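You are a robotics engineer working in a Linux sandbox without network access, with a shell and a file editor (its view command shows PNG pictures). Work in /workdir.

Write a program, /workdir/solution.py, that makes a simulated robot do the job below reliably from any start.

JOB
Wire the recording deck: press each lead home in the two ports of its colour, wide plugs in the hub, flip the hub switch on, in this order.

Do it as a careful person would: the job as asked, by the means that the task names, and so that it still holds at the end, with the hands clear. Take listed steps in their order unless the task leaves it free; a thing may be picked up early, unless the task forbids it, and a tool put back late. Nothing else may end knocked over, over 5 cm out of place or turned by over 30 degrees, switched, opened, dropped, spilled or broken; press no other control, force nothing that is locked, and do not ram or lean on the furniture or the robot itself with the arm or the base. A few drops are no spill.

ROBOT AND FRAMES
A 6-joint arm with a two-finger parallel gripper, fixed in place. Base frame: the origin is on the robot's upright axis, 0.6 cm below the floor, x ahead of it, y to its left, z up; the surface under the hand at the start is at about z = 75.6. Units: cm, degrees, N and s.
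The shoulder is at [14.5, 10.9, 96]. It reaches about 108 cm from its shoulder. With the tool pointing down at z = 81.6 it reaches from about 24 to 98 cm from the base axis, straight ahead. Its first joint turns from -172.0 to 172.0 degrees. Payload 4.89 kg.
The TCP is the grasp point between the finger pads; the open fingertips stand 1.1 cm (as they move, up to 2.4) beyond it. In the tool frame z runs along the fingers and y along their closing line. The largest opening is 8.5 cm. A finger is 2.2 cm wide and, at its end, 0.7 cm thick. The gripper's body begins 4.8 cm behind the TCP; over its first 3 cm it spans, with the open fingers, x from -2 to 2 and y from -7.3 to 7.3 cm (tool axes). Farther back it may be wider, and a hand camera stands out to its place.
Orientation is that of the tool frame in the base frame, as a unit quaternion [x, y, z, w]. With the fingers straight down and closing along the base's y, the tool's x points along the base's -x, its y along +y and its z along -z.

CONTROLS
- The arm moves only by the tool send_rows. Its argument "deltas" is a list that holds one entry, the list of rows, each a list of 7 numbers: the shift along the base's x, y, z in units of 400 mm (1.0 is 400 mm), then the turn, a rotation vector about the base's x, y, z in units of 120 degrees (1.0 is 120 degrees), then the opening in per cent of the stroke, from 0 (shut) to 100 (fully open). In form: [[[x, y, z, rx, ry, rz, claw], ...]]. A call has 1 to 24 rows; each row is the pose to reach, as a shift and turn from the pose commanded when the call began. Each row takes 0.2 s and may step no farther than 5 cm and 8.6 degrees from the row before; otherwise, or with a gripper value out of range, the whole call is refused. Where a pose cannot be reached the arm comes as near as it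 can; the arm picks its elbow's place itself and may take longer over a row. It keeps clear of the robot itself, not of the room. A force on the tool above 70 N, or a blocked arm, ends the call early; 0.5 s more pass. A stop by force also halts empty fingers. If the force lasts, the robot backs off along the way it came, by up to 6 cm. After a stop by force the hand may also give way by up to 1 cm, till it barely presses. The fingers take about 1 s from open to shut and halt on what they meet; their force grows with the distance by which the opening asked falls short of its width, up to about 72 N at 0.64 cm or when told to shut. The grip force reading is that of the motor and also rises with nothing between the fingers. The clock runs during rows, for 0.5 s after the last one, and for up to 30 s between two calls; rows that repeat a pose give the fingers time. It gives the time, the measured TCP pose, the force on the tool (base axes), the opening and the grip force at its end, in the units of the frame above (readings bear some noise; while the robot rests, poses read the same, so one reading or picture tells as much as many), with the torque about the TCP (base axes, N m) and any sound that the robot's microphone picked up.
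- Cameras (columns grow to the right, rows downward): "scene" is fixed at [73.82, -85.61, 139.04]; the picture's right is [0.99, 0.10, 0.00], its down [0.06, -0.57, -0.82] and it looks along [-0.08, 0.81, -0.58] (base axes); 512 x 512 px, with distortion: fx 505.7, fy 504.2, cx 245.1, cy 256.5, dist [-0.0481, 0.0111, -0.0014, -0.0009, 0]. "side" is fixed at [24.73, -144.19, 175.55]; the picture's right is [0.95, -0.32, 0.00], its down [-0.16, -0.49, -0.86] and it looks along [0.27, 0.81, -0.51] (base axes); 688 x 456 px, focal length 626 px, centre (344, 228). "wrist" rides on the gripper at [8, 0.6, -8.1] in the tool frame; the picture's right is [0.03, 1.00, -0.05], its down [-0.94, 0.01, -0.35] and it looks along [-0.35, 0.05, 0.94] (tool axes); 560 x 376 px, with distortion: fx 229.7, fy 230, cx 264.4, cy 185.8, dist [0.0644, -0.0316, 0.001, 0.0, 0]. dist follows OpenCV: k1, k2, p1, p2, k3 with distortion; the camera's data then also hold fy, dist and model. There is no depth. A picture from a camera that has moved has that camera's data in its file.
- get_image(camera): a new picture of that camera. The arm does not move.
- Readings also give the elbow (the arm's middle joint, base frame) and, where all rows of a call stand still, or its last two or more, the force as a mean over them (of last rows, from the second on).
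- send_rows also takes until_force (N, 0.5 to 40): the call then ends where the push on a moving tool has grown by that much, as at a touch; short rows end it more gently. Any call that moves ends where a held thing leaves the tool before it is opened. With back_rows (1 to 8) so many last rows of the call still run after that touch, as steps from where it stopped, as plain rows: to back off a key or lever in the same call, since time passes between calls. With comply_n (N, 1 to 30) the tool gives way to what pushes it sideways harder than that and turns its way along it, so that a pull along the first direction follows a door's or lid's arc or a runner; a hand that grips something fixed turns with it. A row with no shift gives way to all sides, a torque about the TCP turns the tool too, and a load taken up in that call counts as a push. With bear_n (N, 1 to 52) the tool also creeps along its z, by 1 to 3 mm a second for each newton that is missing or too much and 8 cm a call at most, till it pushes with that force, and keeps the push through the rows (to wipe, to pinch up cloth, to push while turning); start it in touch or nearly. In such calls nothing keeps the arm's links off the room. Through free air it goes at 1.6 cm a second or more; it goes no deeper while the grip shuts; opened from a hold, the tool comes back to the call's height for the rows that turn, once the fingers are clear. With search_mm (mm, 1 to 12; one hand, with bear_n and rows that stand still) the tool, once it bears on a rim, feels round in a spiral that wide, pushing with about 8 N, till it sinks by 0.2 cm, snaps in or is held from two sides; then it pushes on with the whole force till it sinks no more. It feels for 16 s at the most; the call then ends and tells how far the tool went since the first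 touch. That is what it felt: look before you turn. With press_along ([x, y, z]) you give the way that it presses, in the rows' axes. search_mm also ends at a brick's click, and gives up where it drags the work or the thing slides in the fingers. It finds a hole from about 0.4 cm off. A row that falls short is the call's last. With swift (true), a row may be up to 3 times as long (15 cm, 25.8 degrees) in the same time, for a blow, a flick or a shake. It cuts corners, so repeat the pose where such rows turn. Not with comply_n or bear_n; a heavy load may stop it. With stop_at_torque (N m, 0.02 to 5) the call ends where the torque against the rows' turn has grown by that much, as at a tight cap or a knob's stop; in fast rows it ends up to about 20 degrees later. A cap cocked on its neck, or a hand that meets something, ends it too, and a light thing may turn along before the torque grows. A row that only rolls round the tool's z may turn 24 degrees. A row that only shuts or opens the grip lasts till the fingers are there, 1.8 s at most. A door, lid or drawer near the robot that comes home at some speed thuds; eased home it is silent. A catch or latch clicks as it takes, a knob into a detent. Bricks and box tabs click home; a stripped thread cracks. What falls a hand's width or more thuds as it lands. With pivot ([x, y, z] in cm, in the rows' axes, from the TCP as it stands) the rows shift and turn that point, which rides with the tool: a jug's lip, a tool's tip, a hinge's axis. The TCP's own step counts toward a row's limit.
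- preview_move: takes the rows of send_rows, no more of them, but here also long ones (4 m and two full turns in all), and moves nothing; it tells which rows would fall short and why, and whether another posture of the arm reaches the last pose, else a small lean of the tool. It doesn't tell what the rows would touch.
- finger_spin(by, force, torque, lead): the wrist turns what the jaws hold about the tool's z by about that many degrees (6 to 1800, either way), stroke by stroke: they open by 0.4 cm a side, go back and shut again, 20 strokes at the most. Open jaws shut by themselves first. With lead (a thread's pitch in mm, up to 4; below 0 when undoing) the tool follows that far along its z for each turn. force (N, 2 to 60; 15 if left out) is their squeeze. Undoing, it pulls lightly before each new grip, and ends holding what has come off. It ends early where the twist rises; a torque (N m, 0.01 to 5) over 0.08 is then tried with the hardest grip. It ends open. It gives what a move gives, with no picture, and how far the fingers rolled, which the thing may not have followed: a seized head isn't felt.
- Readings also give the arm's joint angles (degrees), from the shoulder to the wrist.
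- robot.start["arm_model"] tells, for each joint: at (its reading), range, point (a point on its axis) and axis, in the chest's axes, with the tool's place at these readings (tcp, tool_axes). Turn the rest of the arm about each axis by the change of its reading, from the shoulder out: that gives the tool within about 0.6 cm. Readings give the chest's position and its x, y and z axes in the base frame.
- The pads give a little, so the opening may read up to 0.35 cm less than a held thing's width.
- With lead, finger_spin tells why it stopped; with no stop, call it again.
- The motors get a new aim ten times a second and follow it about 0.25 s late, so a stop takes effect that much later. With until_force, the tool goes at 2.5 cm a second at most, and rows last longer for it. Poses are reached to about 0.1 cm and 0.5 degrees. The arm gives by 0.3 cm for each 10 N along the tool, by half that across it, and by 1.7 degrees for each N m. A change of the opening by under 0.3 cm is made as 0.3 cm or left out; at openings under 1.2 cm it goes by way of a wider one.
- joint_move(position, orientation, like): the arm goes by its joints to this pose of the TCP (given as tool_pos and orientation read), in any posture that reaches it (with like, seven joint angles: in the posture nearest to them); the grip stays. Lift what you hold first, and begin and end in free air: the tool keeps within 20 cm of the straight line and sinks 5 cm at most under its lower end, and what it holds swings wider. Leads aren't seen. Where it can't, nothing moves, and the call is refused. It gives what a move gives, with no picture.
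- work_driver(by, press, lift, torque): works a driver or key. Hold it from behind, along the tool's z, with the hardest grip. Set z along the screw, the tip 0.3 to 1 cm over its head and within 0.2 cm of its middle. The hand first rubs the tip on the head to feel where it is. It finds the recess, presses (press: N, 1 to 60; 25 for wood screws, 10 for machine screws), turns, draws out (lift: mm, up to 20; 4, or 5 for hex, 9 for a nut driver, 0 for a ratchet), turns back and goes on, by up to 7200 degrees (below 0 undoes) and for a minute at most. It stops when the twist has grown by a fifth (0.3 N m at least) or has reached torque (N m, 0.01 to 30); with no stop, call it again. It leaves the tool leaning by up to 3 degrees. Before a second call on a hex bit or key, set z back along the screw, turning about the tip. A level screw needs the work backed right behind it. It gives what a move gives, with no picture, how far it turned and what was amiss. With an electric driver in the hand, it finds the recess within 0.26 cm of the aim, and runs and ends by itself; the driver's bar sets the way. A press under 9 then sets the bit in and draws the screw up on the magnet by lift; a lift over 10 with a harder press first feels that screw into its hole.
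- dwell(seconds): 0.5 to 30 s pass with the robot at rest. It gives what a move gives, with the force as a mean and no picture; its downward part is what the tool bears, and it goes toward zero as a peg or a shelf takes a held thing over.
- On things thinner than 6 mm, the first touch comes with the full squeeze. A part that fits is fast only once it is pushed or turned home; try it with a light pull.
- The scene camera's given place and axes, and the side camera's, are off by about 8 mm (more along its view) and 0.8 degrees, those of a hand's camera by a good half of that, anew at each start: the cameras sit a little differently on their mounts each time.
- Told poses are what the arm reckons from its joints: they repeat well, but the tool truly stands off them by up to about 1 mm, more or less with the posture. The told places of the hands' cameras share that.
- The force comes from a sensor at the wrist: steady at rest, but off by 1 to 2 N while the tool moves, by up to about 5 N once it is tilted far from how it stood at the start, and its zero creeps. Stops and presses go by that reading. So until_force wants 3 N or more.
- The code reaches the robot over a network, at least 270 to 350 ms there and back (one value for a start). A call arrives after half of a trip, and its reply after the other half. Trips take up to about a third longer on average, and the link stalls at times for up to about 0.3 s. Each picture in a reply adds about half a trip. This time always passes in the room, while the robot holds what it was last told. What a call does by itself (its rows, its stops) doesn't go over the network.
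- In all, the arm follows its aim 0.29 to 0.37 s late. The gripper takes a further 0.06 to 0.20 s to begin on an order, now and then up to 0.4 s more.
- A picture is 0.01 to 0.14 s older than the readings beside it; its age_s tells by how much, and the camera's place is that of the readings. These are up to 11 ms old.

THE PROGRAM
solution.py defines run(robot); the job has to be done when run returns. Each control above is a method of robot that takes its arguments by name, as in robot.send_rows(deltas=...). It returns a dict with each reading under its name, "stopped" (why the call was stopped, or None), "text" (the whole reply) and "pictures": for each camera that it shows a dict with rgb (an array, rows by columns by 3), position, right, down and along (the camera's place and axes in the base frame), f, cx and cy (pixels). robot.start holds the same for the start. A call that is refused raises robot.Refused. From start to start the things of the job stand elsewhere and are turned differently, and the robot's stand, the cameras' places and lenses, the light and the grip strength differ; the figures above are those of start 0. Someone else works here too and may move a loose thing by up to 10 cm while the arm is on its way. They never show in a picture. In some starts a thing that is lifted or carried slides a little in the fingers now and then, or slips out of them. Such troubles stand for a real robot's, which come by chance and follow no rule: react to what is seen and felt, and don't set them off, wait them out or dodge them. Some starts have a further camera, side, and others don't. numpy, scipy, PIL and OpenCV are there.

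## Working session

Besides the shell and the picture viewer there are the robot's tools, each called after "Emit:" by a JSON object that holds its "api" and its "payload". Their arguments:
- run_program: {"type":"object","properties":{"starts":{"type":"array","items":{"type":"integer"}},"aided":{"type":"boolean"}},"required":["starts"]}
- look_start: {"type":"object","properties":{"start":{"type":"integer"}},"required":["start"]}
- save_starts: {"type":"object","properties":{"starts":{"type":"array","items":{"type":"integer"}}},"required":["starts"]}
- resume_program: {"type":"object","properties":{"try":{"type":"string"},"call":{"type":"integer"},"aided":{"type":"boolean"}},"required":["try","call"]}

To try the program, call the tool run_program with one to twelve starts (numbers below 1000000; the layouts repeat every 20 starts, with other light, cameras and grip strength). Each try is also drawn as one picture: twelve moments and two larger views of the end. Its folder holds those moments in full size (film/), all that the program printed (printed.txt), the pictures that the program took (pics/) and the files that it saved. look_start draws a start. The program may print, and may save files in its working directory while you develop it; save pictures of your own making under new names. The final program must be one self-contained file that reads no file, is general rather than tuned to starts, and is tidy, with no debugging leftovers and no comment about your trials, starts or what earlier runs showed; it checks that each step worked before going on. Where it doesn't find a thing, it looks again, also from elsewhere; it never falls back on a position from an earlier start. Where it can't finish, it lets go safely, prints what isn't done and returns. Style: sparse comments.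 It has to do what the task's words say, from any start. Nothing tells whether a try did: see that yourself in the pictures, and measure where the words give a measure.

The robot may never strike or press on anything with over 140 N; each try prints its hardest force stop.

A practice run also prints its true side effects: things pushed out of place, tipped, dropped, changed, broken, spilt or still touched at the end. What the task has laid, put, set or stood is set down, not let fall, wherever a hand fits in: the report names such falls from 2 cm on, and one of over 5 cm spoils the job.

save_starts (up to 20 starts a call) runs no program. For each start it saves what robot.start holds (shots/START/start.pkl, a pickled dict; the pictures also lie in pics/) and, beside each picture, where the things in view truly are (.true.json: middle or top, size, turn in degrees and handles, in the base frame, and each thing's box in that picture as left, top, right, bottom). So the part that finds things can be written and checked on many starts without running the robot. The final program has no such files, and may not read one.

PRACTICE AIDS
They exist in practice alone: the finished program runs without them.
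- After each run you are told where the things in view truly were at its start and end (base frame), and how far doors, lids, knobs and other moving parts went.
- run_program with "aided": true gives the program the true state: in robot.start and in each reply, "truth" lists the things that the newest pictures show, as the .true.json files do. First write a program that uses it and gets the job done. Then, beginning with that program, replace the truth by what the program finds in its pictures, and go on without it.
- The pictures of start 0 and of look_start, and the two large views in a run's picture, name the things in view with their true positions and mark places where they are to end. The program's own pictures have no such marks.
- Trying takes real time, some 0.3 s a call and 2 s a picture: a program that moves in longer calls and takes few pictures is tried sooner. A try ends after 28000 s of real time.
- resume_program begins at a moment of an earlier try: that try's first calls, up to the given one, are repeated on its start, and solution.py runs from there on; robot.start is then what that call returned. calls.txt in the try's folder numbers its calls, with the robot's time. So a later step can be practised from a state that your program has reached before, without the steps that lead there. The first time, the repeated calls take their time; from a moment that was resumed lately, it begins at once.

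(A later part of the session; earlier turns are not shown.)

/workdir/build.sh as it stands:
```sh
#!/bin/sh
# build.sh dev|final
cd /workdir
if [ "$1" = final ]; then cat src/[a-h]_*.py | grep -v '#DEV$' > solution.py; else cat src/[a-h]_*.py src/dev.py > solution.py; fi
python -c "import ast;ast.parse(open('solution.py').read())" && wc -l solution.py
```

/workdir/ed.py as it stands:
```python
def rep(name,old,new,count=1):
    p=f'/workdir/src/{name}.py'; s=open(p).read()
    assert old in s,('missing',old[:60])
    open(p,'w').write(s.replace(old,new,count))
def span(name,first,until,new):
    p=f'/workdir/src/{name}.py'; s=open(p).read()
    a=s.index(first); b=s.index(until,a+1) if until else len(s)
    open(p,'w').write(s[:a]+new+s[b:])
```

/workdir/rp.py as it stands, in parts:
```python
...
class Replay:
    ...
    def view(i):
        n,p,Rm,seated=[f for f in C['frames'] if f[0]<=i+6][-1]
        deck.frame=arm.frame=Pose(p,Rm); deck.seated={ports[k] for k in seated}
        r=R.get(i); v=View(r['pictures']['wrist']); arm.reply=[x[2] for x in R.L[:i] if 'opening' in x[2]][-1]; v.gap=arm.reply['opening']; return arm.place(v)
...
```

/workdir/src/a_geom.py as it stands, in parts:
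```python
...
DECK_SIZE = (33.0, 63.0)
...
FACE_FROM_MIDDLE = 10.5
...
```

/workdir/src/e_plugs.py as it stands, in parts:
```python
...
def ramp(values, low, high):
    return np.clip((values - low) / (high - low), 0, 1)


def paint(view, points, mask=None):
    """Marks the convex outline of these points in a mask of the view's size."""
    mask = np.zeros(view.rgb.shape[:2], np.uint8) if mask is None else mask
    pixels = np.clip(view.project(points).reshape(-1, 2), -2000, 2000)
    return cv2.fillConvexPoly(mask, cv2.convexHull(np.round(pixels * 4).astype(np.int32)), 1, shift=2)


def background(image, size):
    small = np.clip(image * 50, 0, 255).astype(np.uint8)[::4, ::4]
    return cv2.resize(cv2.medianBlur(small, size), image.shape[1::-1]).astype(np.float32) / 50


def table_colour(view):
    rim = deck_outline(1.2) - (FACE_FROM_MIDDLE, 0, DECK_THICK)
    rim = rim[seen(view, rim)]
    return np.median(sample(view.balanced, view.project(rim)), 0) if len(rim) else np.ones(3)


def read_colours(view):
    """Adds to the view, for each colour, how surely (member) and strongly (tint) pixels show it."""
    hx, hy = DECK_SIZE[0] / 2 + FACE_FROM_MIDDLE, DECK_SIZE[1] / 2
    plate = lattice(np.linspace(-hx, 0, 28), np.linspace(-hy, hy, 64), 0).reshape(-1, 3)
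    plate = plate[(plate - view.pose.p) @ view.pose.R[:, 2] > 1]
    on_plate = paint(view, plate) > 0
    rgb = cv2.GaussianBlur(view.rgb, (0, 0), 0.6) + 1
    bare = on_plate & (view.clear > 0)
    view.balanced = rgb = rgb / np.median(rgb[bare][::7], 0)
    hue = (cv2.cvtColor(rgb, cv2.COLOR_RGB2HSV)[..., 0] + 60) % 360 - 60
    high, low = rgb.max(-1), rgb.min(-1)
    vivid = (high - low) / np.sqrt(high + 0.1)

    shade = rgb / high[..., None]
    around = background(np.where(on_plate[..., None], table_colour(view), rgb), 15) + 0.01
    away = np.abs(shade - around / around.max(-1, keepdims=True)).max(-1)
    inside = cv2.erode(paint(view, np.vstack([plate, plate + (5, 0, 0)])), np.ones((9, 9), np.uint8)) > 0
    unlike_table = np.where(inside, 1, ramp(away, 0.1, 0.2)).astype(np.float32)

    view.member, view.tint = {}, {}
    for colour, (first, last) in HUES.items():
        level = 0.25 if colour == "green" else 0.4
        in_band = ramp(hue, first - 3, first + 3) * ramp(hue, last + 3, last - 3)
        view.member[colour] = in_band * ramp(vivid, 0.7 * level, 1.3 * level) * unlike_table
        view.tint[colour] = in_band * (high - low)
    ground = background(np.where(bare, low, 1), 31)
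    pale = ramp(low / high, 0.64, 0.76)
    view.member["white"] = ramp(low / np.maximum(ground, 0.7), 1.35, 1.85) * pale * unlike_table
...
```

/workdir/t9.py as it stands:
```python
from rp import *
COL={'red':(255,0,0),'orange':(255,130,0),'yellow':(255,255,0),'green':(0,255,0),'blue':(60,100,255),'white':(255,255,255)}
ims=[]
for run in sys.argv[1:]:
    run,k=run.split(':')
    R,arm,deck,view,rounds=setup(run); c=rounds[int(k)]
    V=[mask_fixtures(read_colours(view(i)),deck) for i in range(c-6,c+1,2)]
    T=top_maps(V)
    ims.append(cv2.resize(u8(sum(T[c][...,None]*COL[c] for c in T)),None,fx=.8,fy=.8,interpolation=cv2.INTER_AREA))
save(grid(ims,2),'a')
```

View /workdir/tmp/a.png

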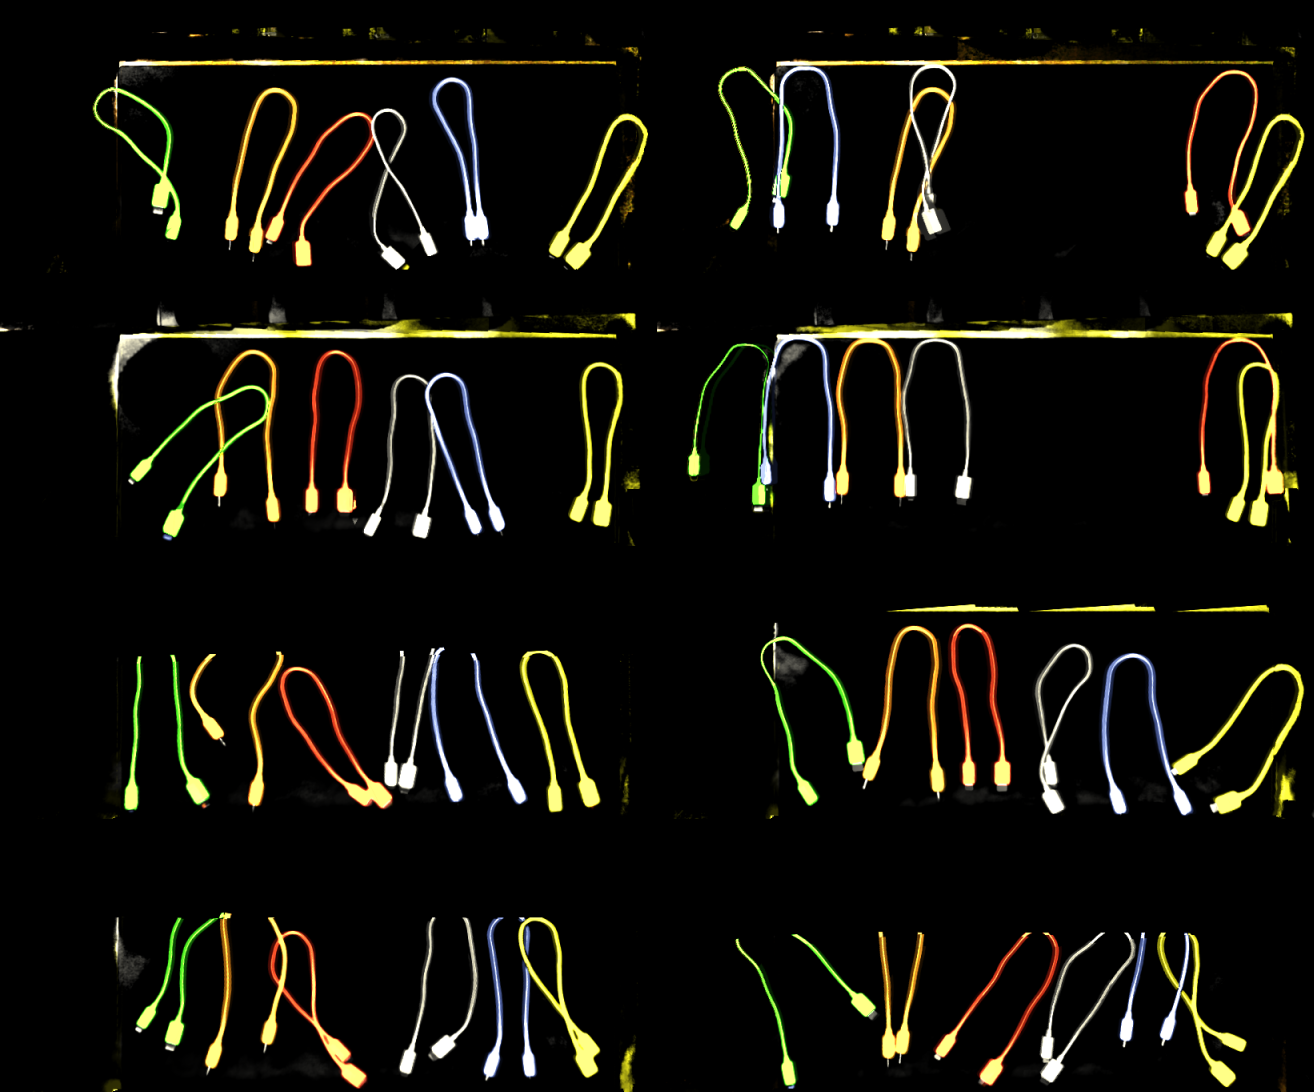

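```bash
cd /workdir && python - <<'E'
from ed import *
span('e_plugs','    around = background(np.where','    view.member, view.tint = {}, {}','''    table = table_colour(view)
    around = background(np.where(on_plate[..., None], table, rgb), 11) + 0.01
    away = np.minimum(*(np.abs(shade - tone / tone.max(-1, keepdims=True)).max(-1) for tone in (table, around)))
    inside = paint(view, np.vstack([plate, plate + (5, 0, 0)])) > 0
    unlike_table = np.where(inside, 1, ramp(away, 0.1, 0.2)).astype(np.float32)

''')
rep('e_plugs','hx, hy = DECK_SIZE[0] / 2 + FACE_FROM_MIDDLE, DECK_SIZE[1] / 2\n    plate','hx, hy = DECK_SIZE[0] / 2 + FACE_FROM_MIDDLE - 1.5, DECK_SIZE[1] / 2 - 0.7\n    plate')
E
./build.sh dev; sed -i 's/sum(T\[c\]\[...,None\]/sum((T[c]>.4)[...,None]/' t9.py
python t9.py 012_start0:0 012_start0:7 012_start1:0 012_start1:7 007_start3:0 007_start6:0
```

```text
1408 solution.py
```

View /workdir/tmp/a.png

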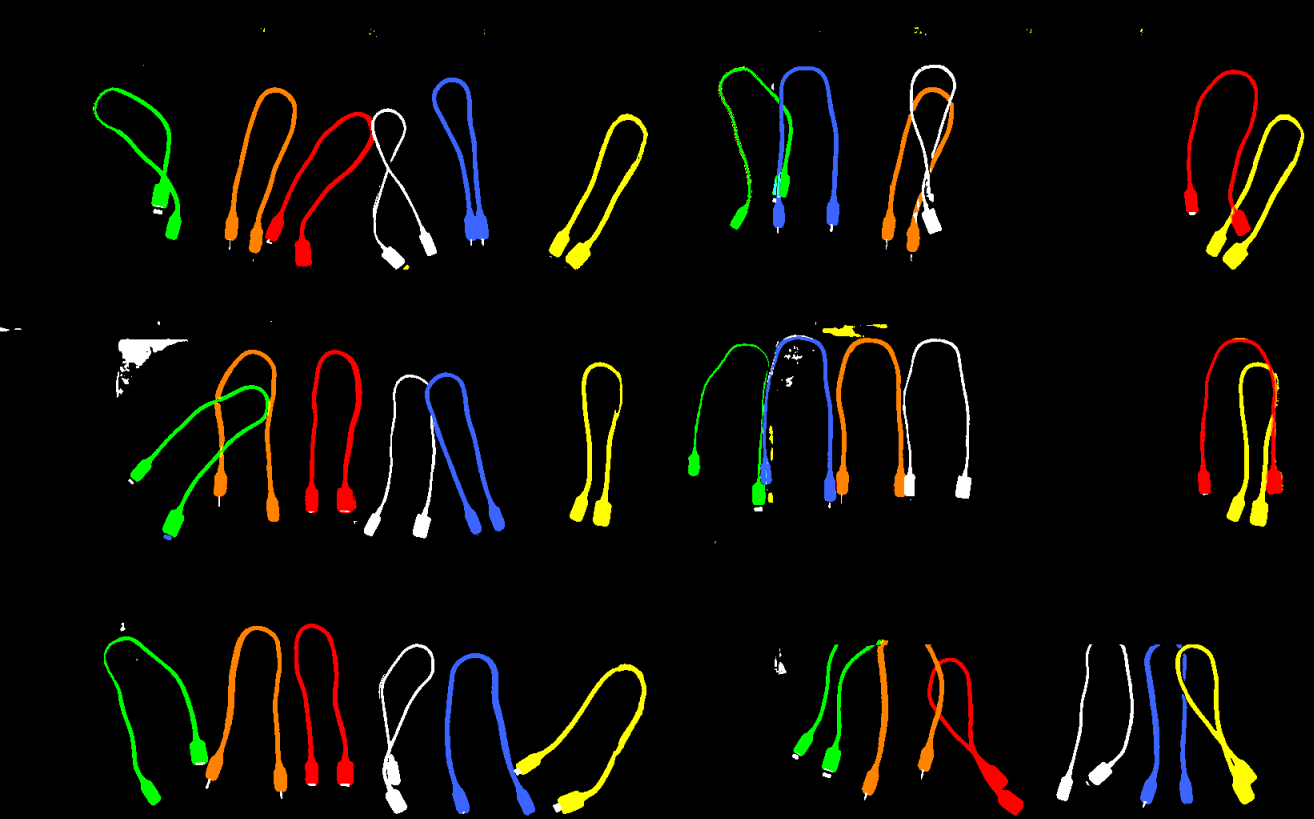

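```bash
cd /workdir && python - <<'E'
import re
for s,key in ((3,'blue to -1.7'),(6,'narrow green'),(10,'narrow white'),(3,'narrow red'),(8,'narrow red')):
    t=open(f'runs/007_start{s}/notes.txt').read()
    for r in re.split(r'\nround ',t)[1:]:
        if key in r and '\n      ' in r:
            print('==',s,r.split('\n')[0]); print('\n'.join(l[:135] for l in r.split('\n') if l.startswith(('      ','   held','   grasp','   search','   carried','   landed')))); break
E
ls -l --time-style=full-iso runs/012_start0/d0036_round.jpg runs/012_start0/d0192_round.jpg runs/012_start1/d0036_round.jpg runs/012_start1/d0204_round.jpg | cut -c30-
```

```text
== 3 6 call 195 t 407 seated 4
   grasp cost 0.01 firm True body True gap 2.24 [-0.45  0.    0.22] skew 0 lean 8 z 0.55 
   landed [ 0.01  0.06 -0.02] 
   carried [ 0.25  0.26 -0.07] 1.09 
   held [ 0.08 -0.02  0.  ] pitch -0.0 score 0.43 
      -0.85 [-0.88  0.02 -0.02] [ 0.21 -0.04  0.03] 1.09 
      -0.50 [-0.59 -0.03 -0.01] [-1.    0.19 -0.08] 1.09 
      -0.15 [-0.32 -0.03  0.05] [-5.86 -0.47  1.55] 1.09 
      0.20 [-0.15 -0.04  0.02] [-10.99  -0.31   3.56] 1.12 
      0.55 [-0.11 -0.03  0.04] [-23.49  -1.11   5.82] 1.12 
      0.83 [ 0.02 -0.01  0.06] [-28.27  -0.85   6.11] 1.12 
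      0.96 [ 0.02 -0.01  0.06] [-31.9   -1.07   6.86] 1.12 
== 6 7 call 230 t 483 seated 6
   grasp cost 0.09 firm True body True gap 2.34 [-0.8   0.    0.22] skew 0 lean 8 z 1.10 true [-0.11 -0.03  0.08] 2 tilt 97
   landed [ 0.04 -0.03 -0.02] 
   carried [ 0.71  0.81 -0.23] 1.41 
   held [ 0.09 -0.    0.01] pitch -2.1 score 0.55 true [-0.24 -0.01  0.1 ] 0 tilt 93
      -0.65 [-0.62  0.05  0.06] [ 0.19  0.34 -0.37] 1.41 
      -0.30 [-0.45  0.05  0.04] [-5.86  0.12  0.95] 1.41 
      0.00 [-0.24  0.05  0.02] [-9.9  -0.31  2.2 ] 1.37 
      0.35 [-0.16  0.04  0.04] [-16.74   0.14   4.02] 1.37 
      0.70 [-0.12  0.04  0.06] [-26.79  -2.48   6.1 ] 1.37 
      0.88 [-0.06  0.03  0.06] [-30.06  -1.99   6.34] 1.33 
== 10 7 call 219 t 467 seated 5
   grasp cost 0.00 firm True body True gap 2.34 [-0.45 -0.    0.22] skew -0 lean 8 z 0.45 true [-0.08  0.    0.11] -180 tilt 95
   landed [ 0.03  0.03 -0.07] 
   carried [ 0.42 -1.23  0.79] 1.28 
   held [0.17 0.01 0.01] pitch -0.9 score 0.38 true [-0.3  -0.    0.05] -179 tilt 95
      -0.65 [-0.67  0.04  0.02] [ 0.36 -1.29  0.23] 1.28 
      -0.30 [-0.41 -0.01  0.03] [-3.72 -1.4   0.61] 1.28 
      0.05 [-0.4  -0.02 -0.02] [-15.45  -0.14   2.89] 1.28 
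      0.40 [-0.38 -0.02 -0.01] [-25.32   0.49   5.21] 1.28 
      0.62 [-0.29 -0.03 -0.06] [-29.73  -1.55   5.16] 1.28 
      0.70 [-0.25 -0.03 -0.09] [-30.44  -1.09   4.43] 1.28 
   held [0.03 0.03 0.  ] pitch 0.1 score 0.37 true [-0.38 -0.04  0.13] -179 tilt 96
   search [ 0.3  -0.09 -0.16] [-7.04 -1.12  1.07] 1.28 ['the tool went since the first touch: [0.6, -0.01, -0.28]', 'heard: snap', 'sto
      0.40 [ 0.25  0.05 -0.08] [-2.5  -0.37  0.46] 1.28 
      0.75 [ 0.36  0.03 -0.05] [-12.23   0.01   2.95] 1.28 
      1.10 [ 0.39  0.04 -0.04] [-21.58   0.35   4.63] 1.28 
      1.45 [ 0.41  0.03 -0.01] [-33.64   0.95   6.57] 1.28 
== 3 9 call 272 t 566 seated 5
   grasp cost 0.01 firm True body True gap 2.34 [-0.45  0.    0.22] skew -0 lean 8 z 0.45 true [-0.11  0.   -0.05] -0 tilt 90
   landed [ 0.08 -0.01 -0.01] 
   carried [ 0.54 -0.93  0.38] 1.29 
   held [ 0.05  0.02 -0.01] pitch 1.3 score 0.66 true [-0.14 -0.04 -0.06] -1 tilt 90
      -0.65 [-0.63 -0.02 -0.07] [-0.5  -0.38 -1.57] 1.29 
      -0.30 [-0.42  0.   -0.04] [-5.24 -0.72 -0.78] 1.29 
      0.03 [-0.26  0.01 -0.02] [-10.93  -2.1    0.33] 1.29 
      0.38 [-0.24  0.01  0.  ] [-20.96  -3.3    2.25] 1.29 
      0.73 [-0.05  0.03  0.  ] [-27.26  -3.07   4.77] 1.29 
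      0.88 [0.1  0.04 0.  ] [-26.16  -2.02   3.43] 1.29 
      1.08 [ 0.37  0.04 -0.02] [-25.45  -1.93   3.28] 1.29 
      1.30 [ 0.74  0.04 -0.02] [-21.53  -1.92   1.32] 1.29 ['heard: snap']
== 8 5 call 169 t 348 seated 3
   grasp cost 0.00 firm True body True gap 2.34 [-0.45 -0.    0.22] skew 0 lean 8 z 0.45 true [-0.17 -0.17 -0.04] 0 tilt 90
   landed [ 0.01 -0.04 -0.06] 
   carried [ 0.46 -0.48  0.06] 1.27 
   held [-0.06  0.03 -0.01] pitch -1.2 score 0.64 true [-0.12 -0.2   0.03] -1 tilt 90
      -0.65 [-0.7  -0.02 -0.03] [ 0.5  -0.44 -0.13] 1.27 
      -0.30 [-0.36  0.01 -0.  ] [-0.88 -0.19  0.28] 1.27 
      0.05 [-0.15  0.04  0.01] [-6.02 -0.98  0.85] 1.27 
      0.40 [0.01 0.03 0.04] [-12.73  -2.46   1.23] 1.27 
      0.75 [0.04 0.02 0.05] [-21.24  -2.53   2.58] 1.27 
      1.10 [0.47 0.03 0.01] [-18.54  -2.42   1.58] 1.27 
      1.45 [ 0.95  0.04 -0.02] [-16.41  -1.69   2.06] 1.27 
   held [ 0.01  0.04 -0.  ] pitch -1.1 score 0.65 true [-0.07 -0.12 -0.03] 1 tilt 90
   search [0.12 0.13 0.06] [-6.48 -1.55 -0.31] 1.33 ['the tool went since the first touch: [0.39, 0.02, 0.08]']
      0.22 [ 0.13 -0.08 -0.08] [-11.33  -7.51  -2.51] 1.33 
      0.57 [ 0.26 -0.09 -0.04] [-17.62  -8.52  -1.01] 1.33 
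      0.92 [ 0.56 -0.08 -0.06] [-19.19  -8.82  -0.17] 1.33 ['heard: snap']
0 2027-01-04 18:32:53.319701358 +0000 runs/012_start0/d0036_round.jpg
9 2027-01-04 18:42:47.730577549 +0000 runs/012_start0/d0192_round.jpg
3 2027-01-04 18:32:50.302479487 +0000 runs/012_start1/d0036_round.jpg
3 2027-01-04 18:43:29.358502844 +0000 runs/012_start1/d0204_round.jpg
```

```bash
cd /workdir && python - <<'E'
import re,glob
for d in sorted(glob.glob('/workdir/runs/00[4-7]*')):
    try: t=open(d+'/notes.txt').read()
    except: continue
    out=[]
    for r in re.split(r'\nround ',t)[1:]:
        m=re.search(r'-> (\w+) (\w+) to (\S+)',r); o=re.search(r'shut (\S+)',r); c=re.search(r'carried \[.*?\] (\S+)',r)
        if m and o and 'firm True' in r: out.append(f"{m[1][0]}{m[2][0].upper()}{o[1]}{'/'+c[1] if c and c[1]!=o[1] else ''}{'+' if 'snap' in r else '-'}")
    print(d[-11:],' '.join(sorted(out)))
E
grep -h -A6 'again blue' runs/007_start3/notes.txt | head; grep -h 'seat blue' runs/007_start3/notes.txt | head -4;  grep -h 'seat green' runs/007_start6/notes.txt | head -4
```

```text
/004_start0 
/004_start9 
/006_start0 nY0.0- rO0.0- rO0.0- rO0.0-
/006_start9 nW1.29+ nY1.29+ rO1.19- wW1.68-
/007_start0 nW1.28+ nY1.28- nY1.28- rO1.2+ rO1.2+ rO1.2- wG1.72/1.68- wR1.72- wW1.68+ wY1.68- wY1.68- wY1.72/1.68-
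/007_start1 nG1.32/1.27+ nG1.32/1.27- nR1.27- nW1.27+ nY1.27/1.32+ rB1.2+ rB1.2+ rO1.2+ wG1.68+ wW1.68- wW1.68/1.72- wW1.72- wY1.68- wY1.72-
007_start10 nG1.28/1.31+ nW1.28+ rB1.2+ rB1.2+ rO1.2+ rO1.2+ wG1.68+ wR1.68+ wW1.68/1.73+
/007_start2 nG1.28- nG1.31/1.28- nW1.28+ nY1.28- nY1.28- nY1.31- nY1.31/1.28- rB1.21- rB1.21- rB1.21- rO1.21+ rO1.21+ wG1.73/1.67- wW1.67/1.73- wW1.67/1.73- wW1.73-
/007_start3 nG1.32/1.29+ nR1.29+ nW1.29- nY1.29+ rB1.12/1.09- rB1.2+ rO1.2+ rO1.2+ wG1.71/1.68+ wY1.71/1.68+
/007_start5 nG1.28+ nR1.28- nR1.31- nW1.28+ nY1.28+ rB1.2+ rB1.2- rO1.2+ rO1.2+ wG1.68+ wG1.68- wR1.68+ wW1.68+ wY1.68+
/007_start6 nG1.29- nG1.41- nW1.33/1.29+ nY1.33+ rB1.22+ rB1.22+ rO1.22+ rO1.22+ wG1.67+ wW1.71/1.67+ wY1.71+
/007_start8 nG1.27+ nR1.27+ nW1.33/1.27+ nY1.33+ rB1.2+ rB1.2+ rO1.2+ rO1.2+ wG1.69+ wR1.72/1.69- wR1.77- wR1.87- wW1.72/1.69-
   seat blue -1.7 [-0.2  -0.01  0.03] 0.75 0.5
   seat green 8.5 [ 0.14 -0.03 -0.01] 0.59 0.99
   seat green 8.5 [ 0.15 -0.04  0.03] 0.58 0.99
   seat green 8.5 [ 0.19 -0.01  0.01] 0.59 0.99
   seat green 8.5 [ 0.14 -0.01  0.03] 0.57 0.99
```

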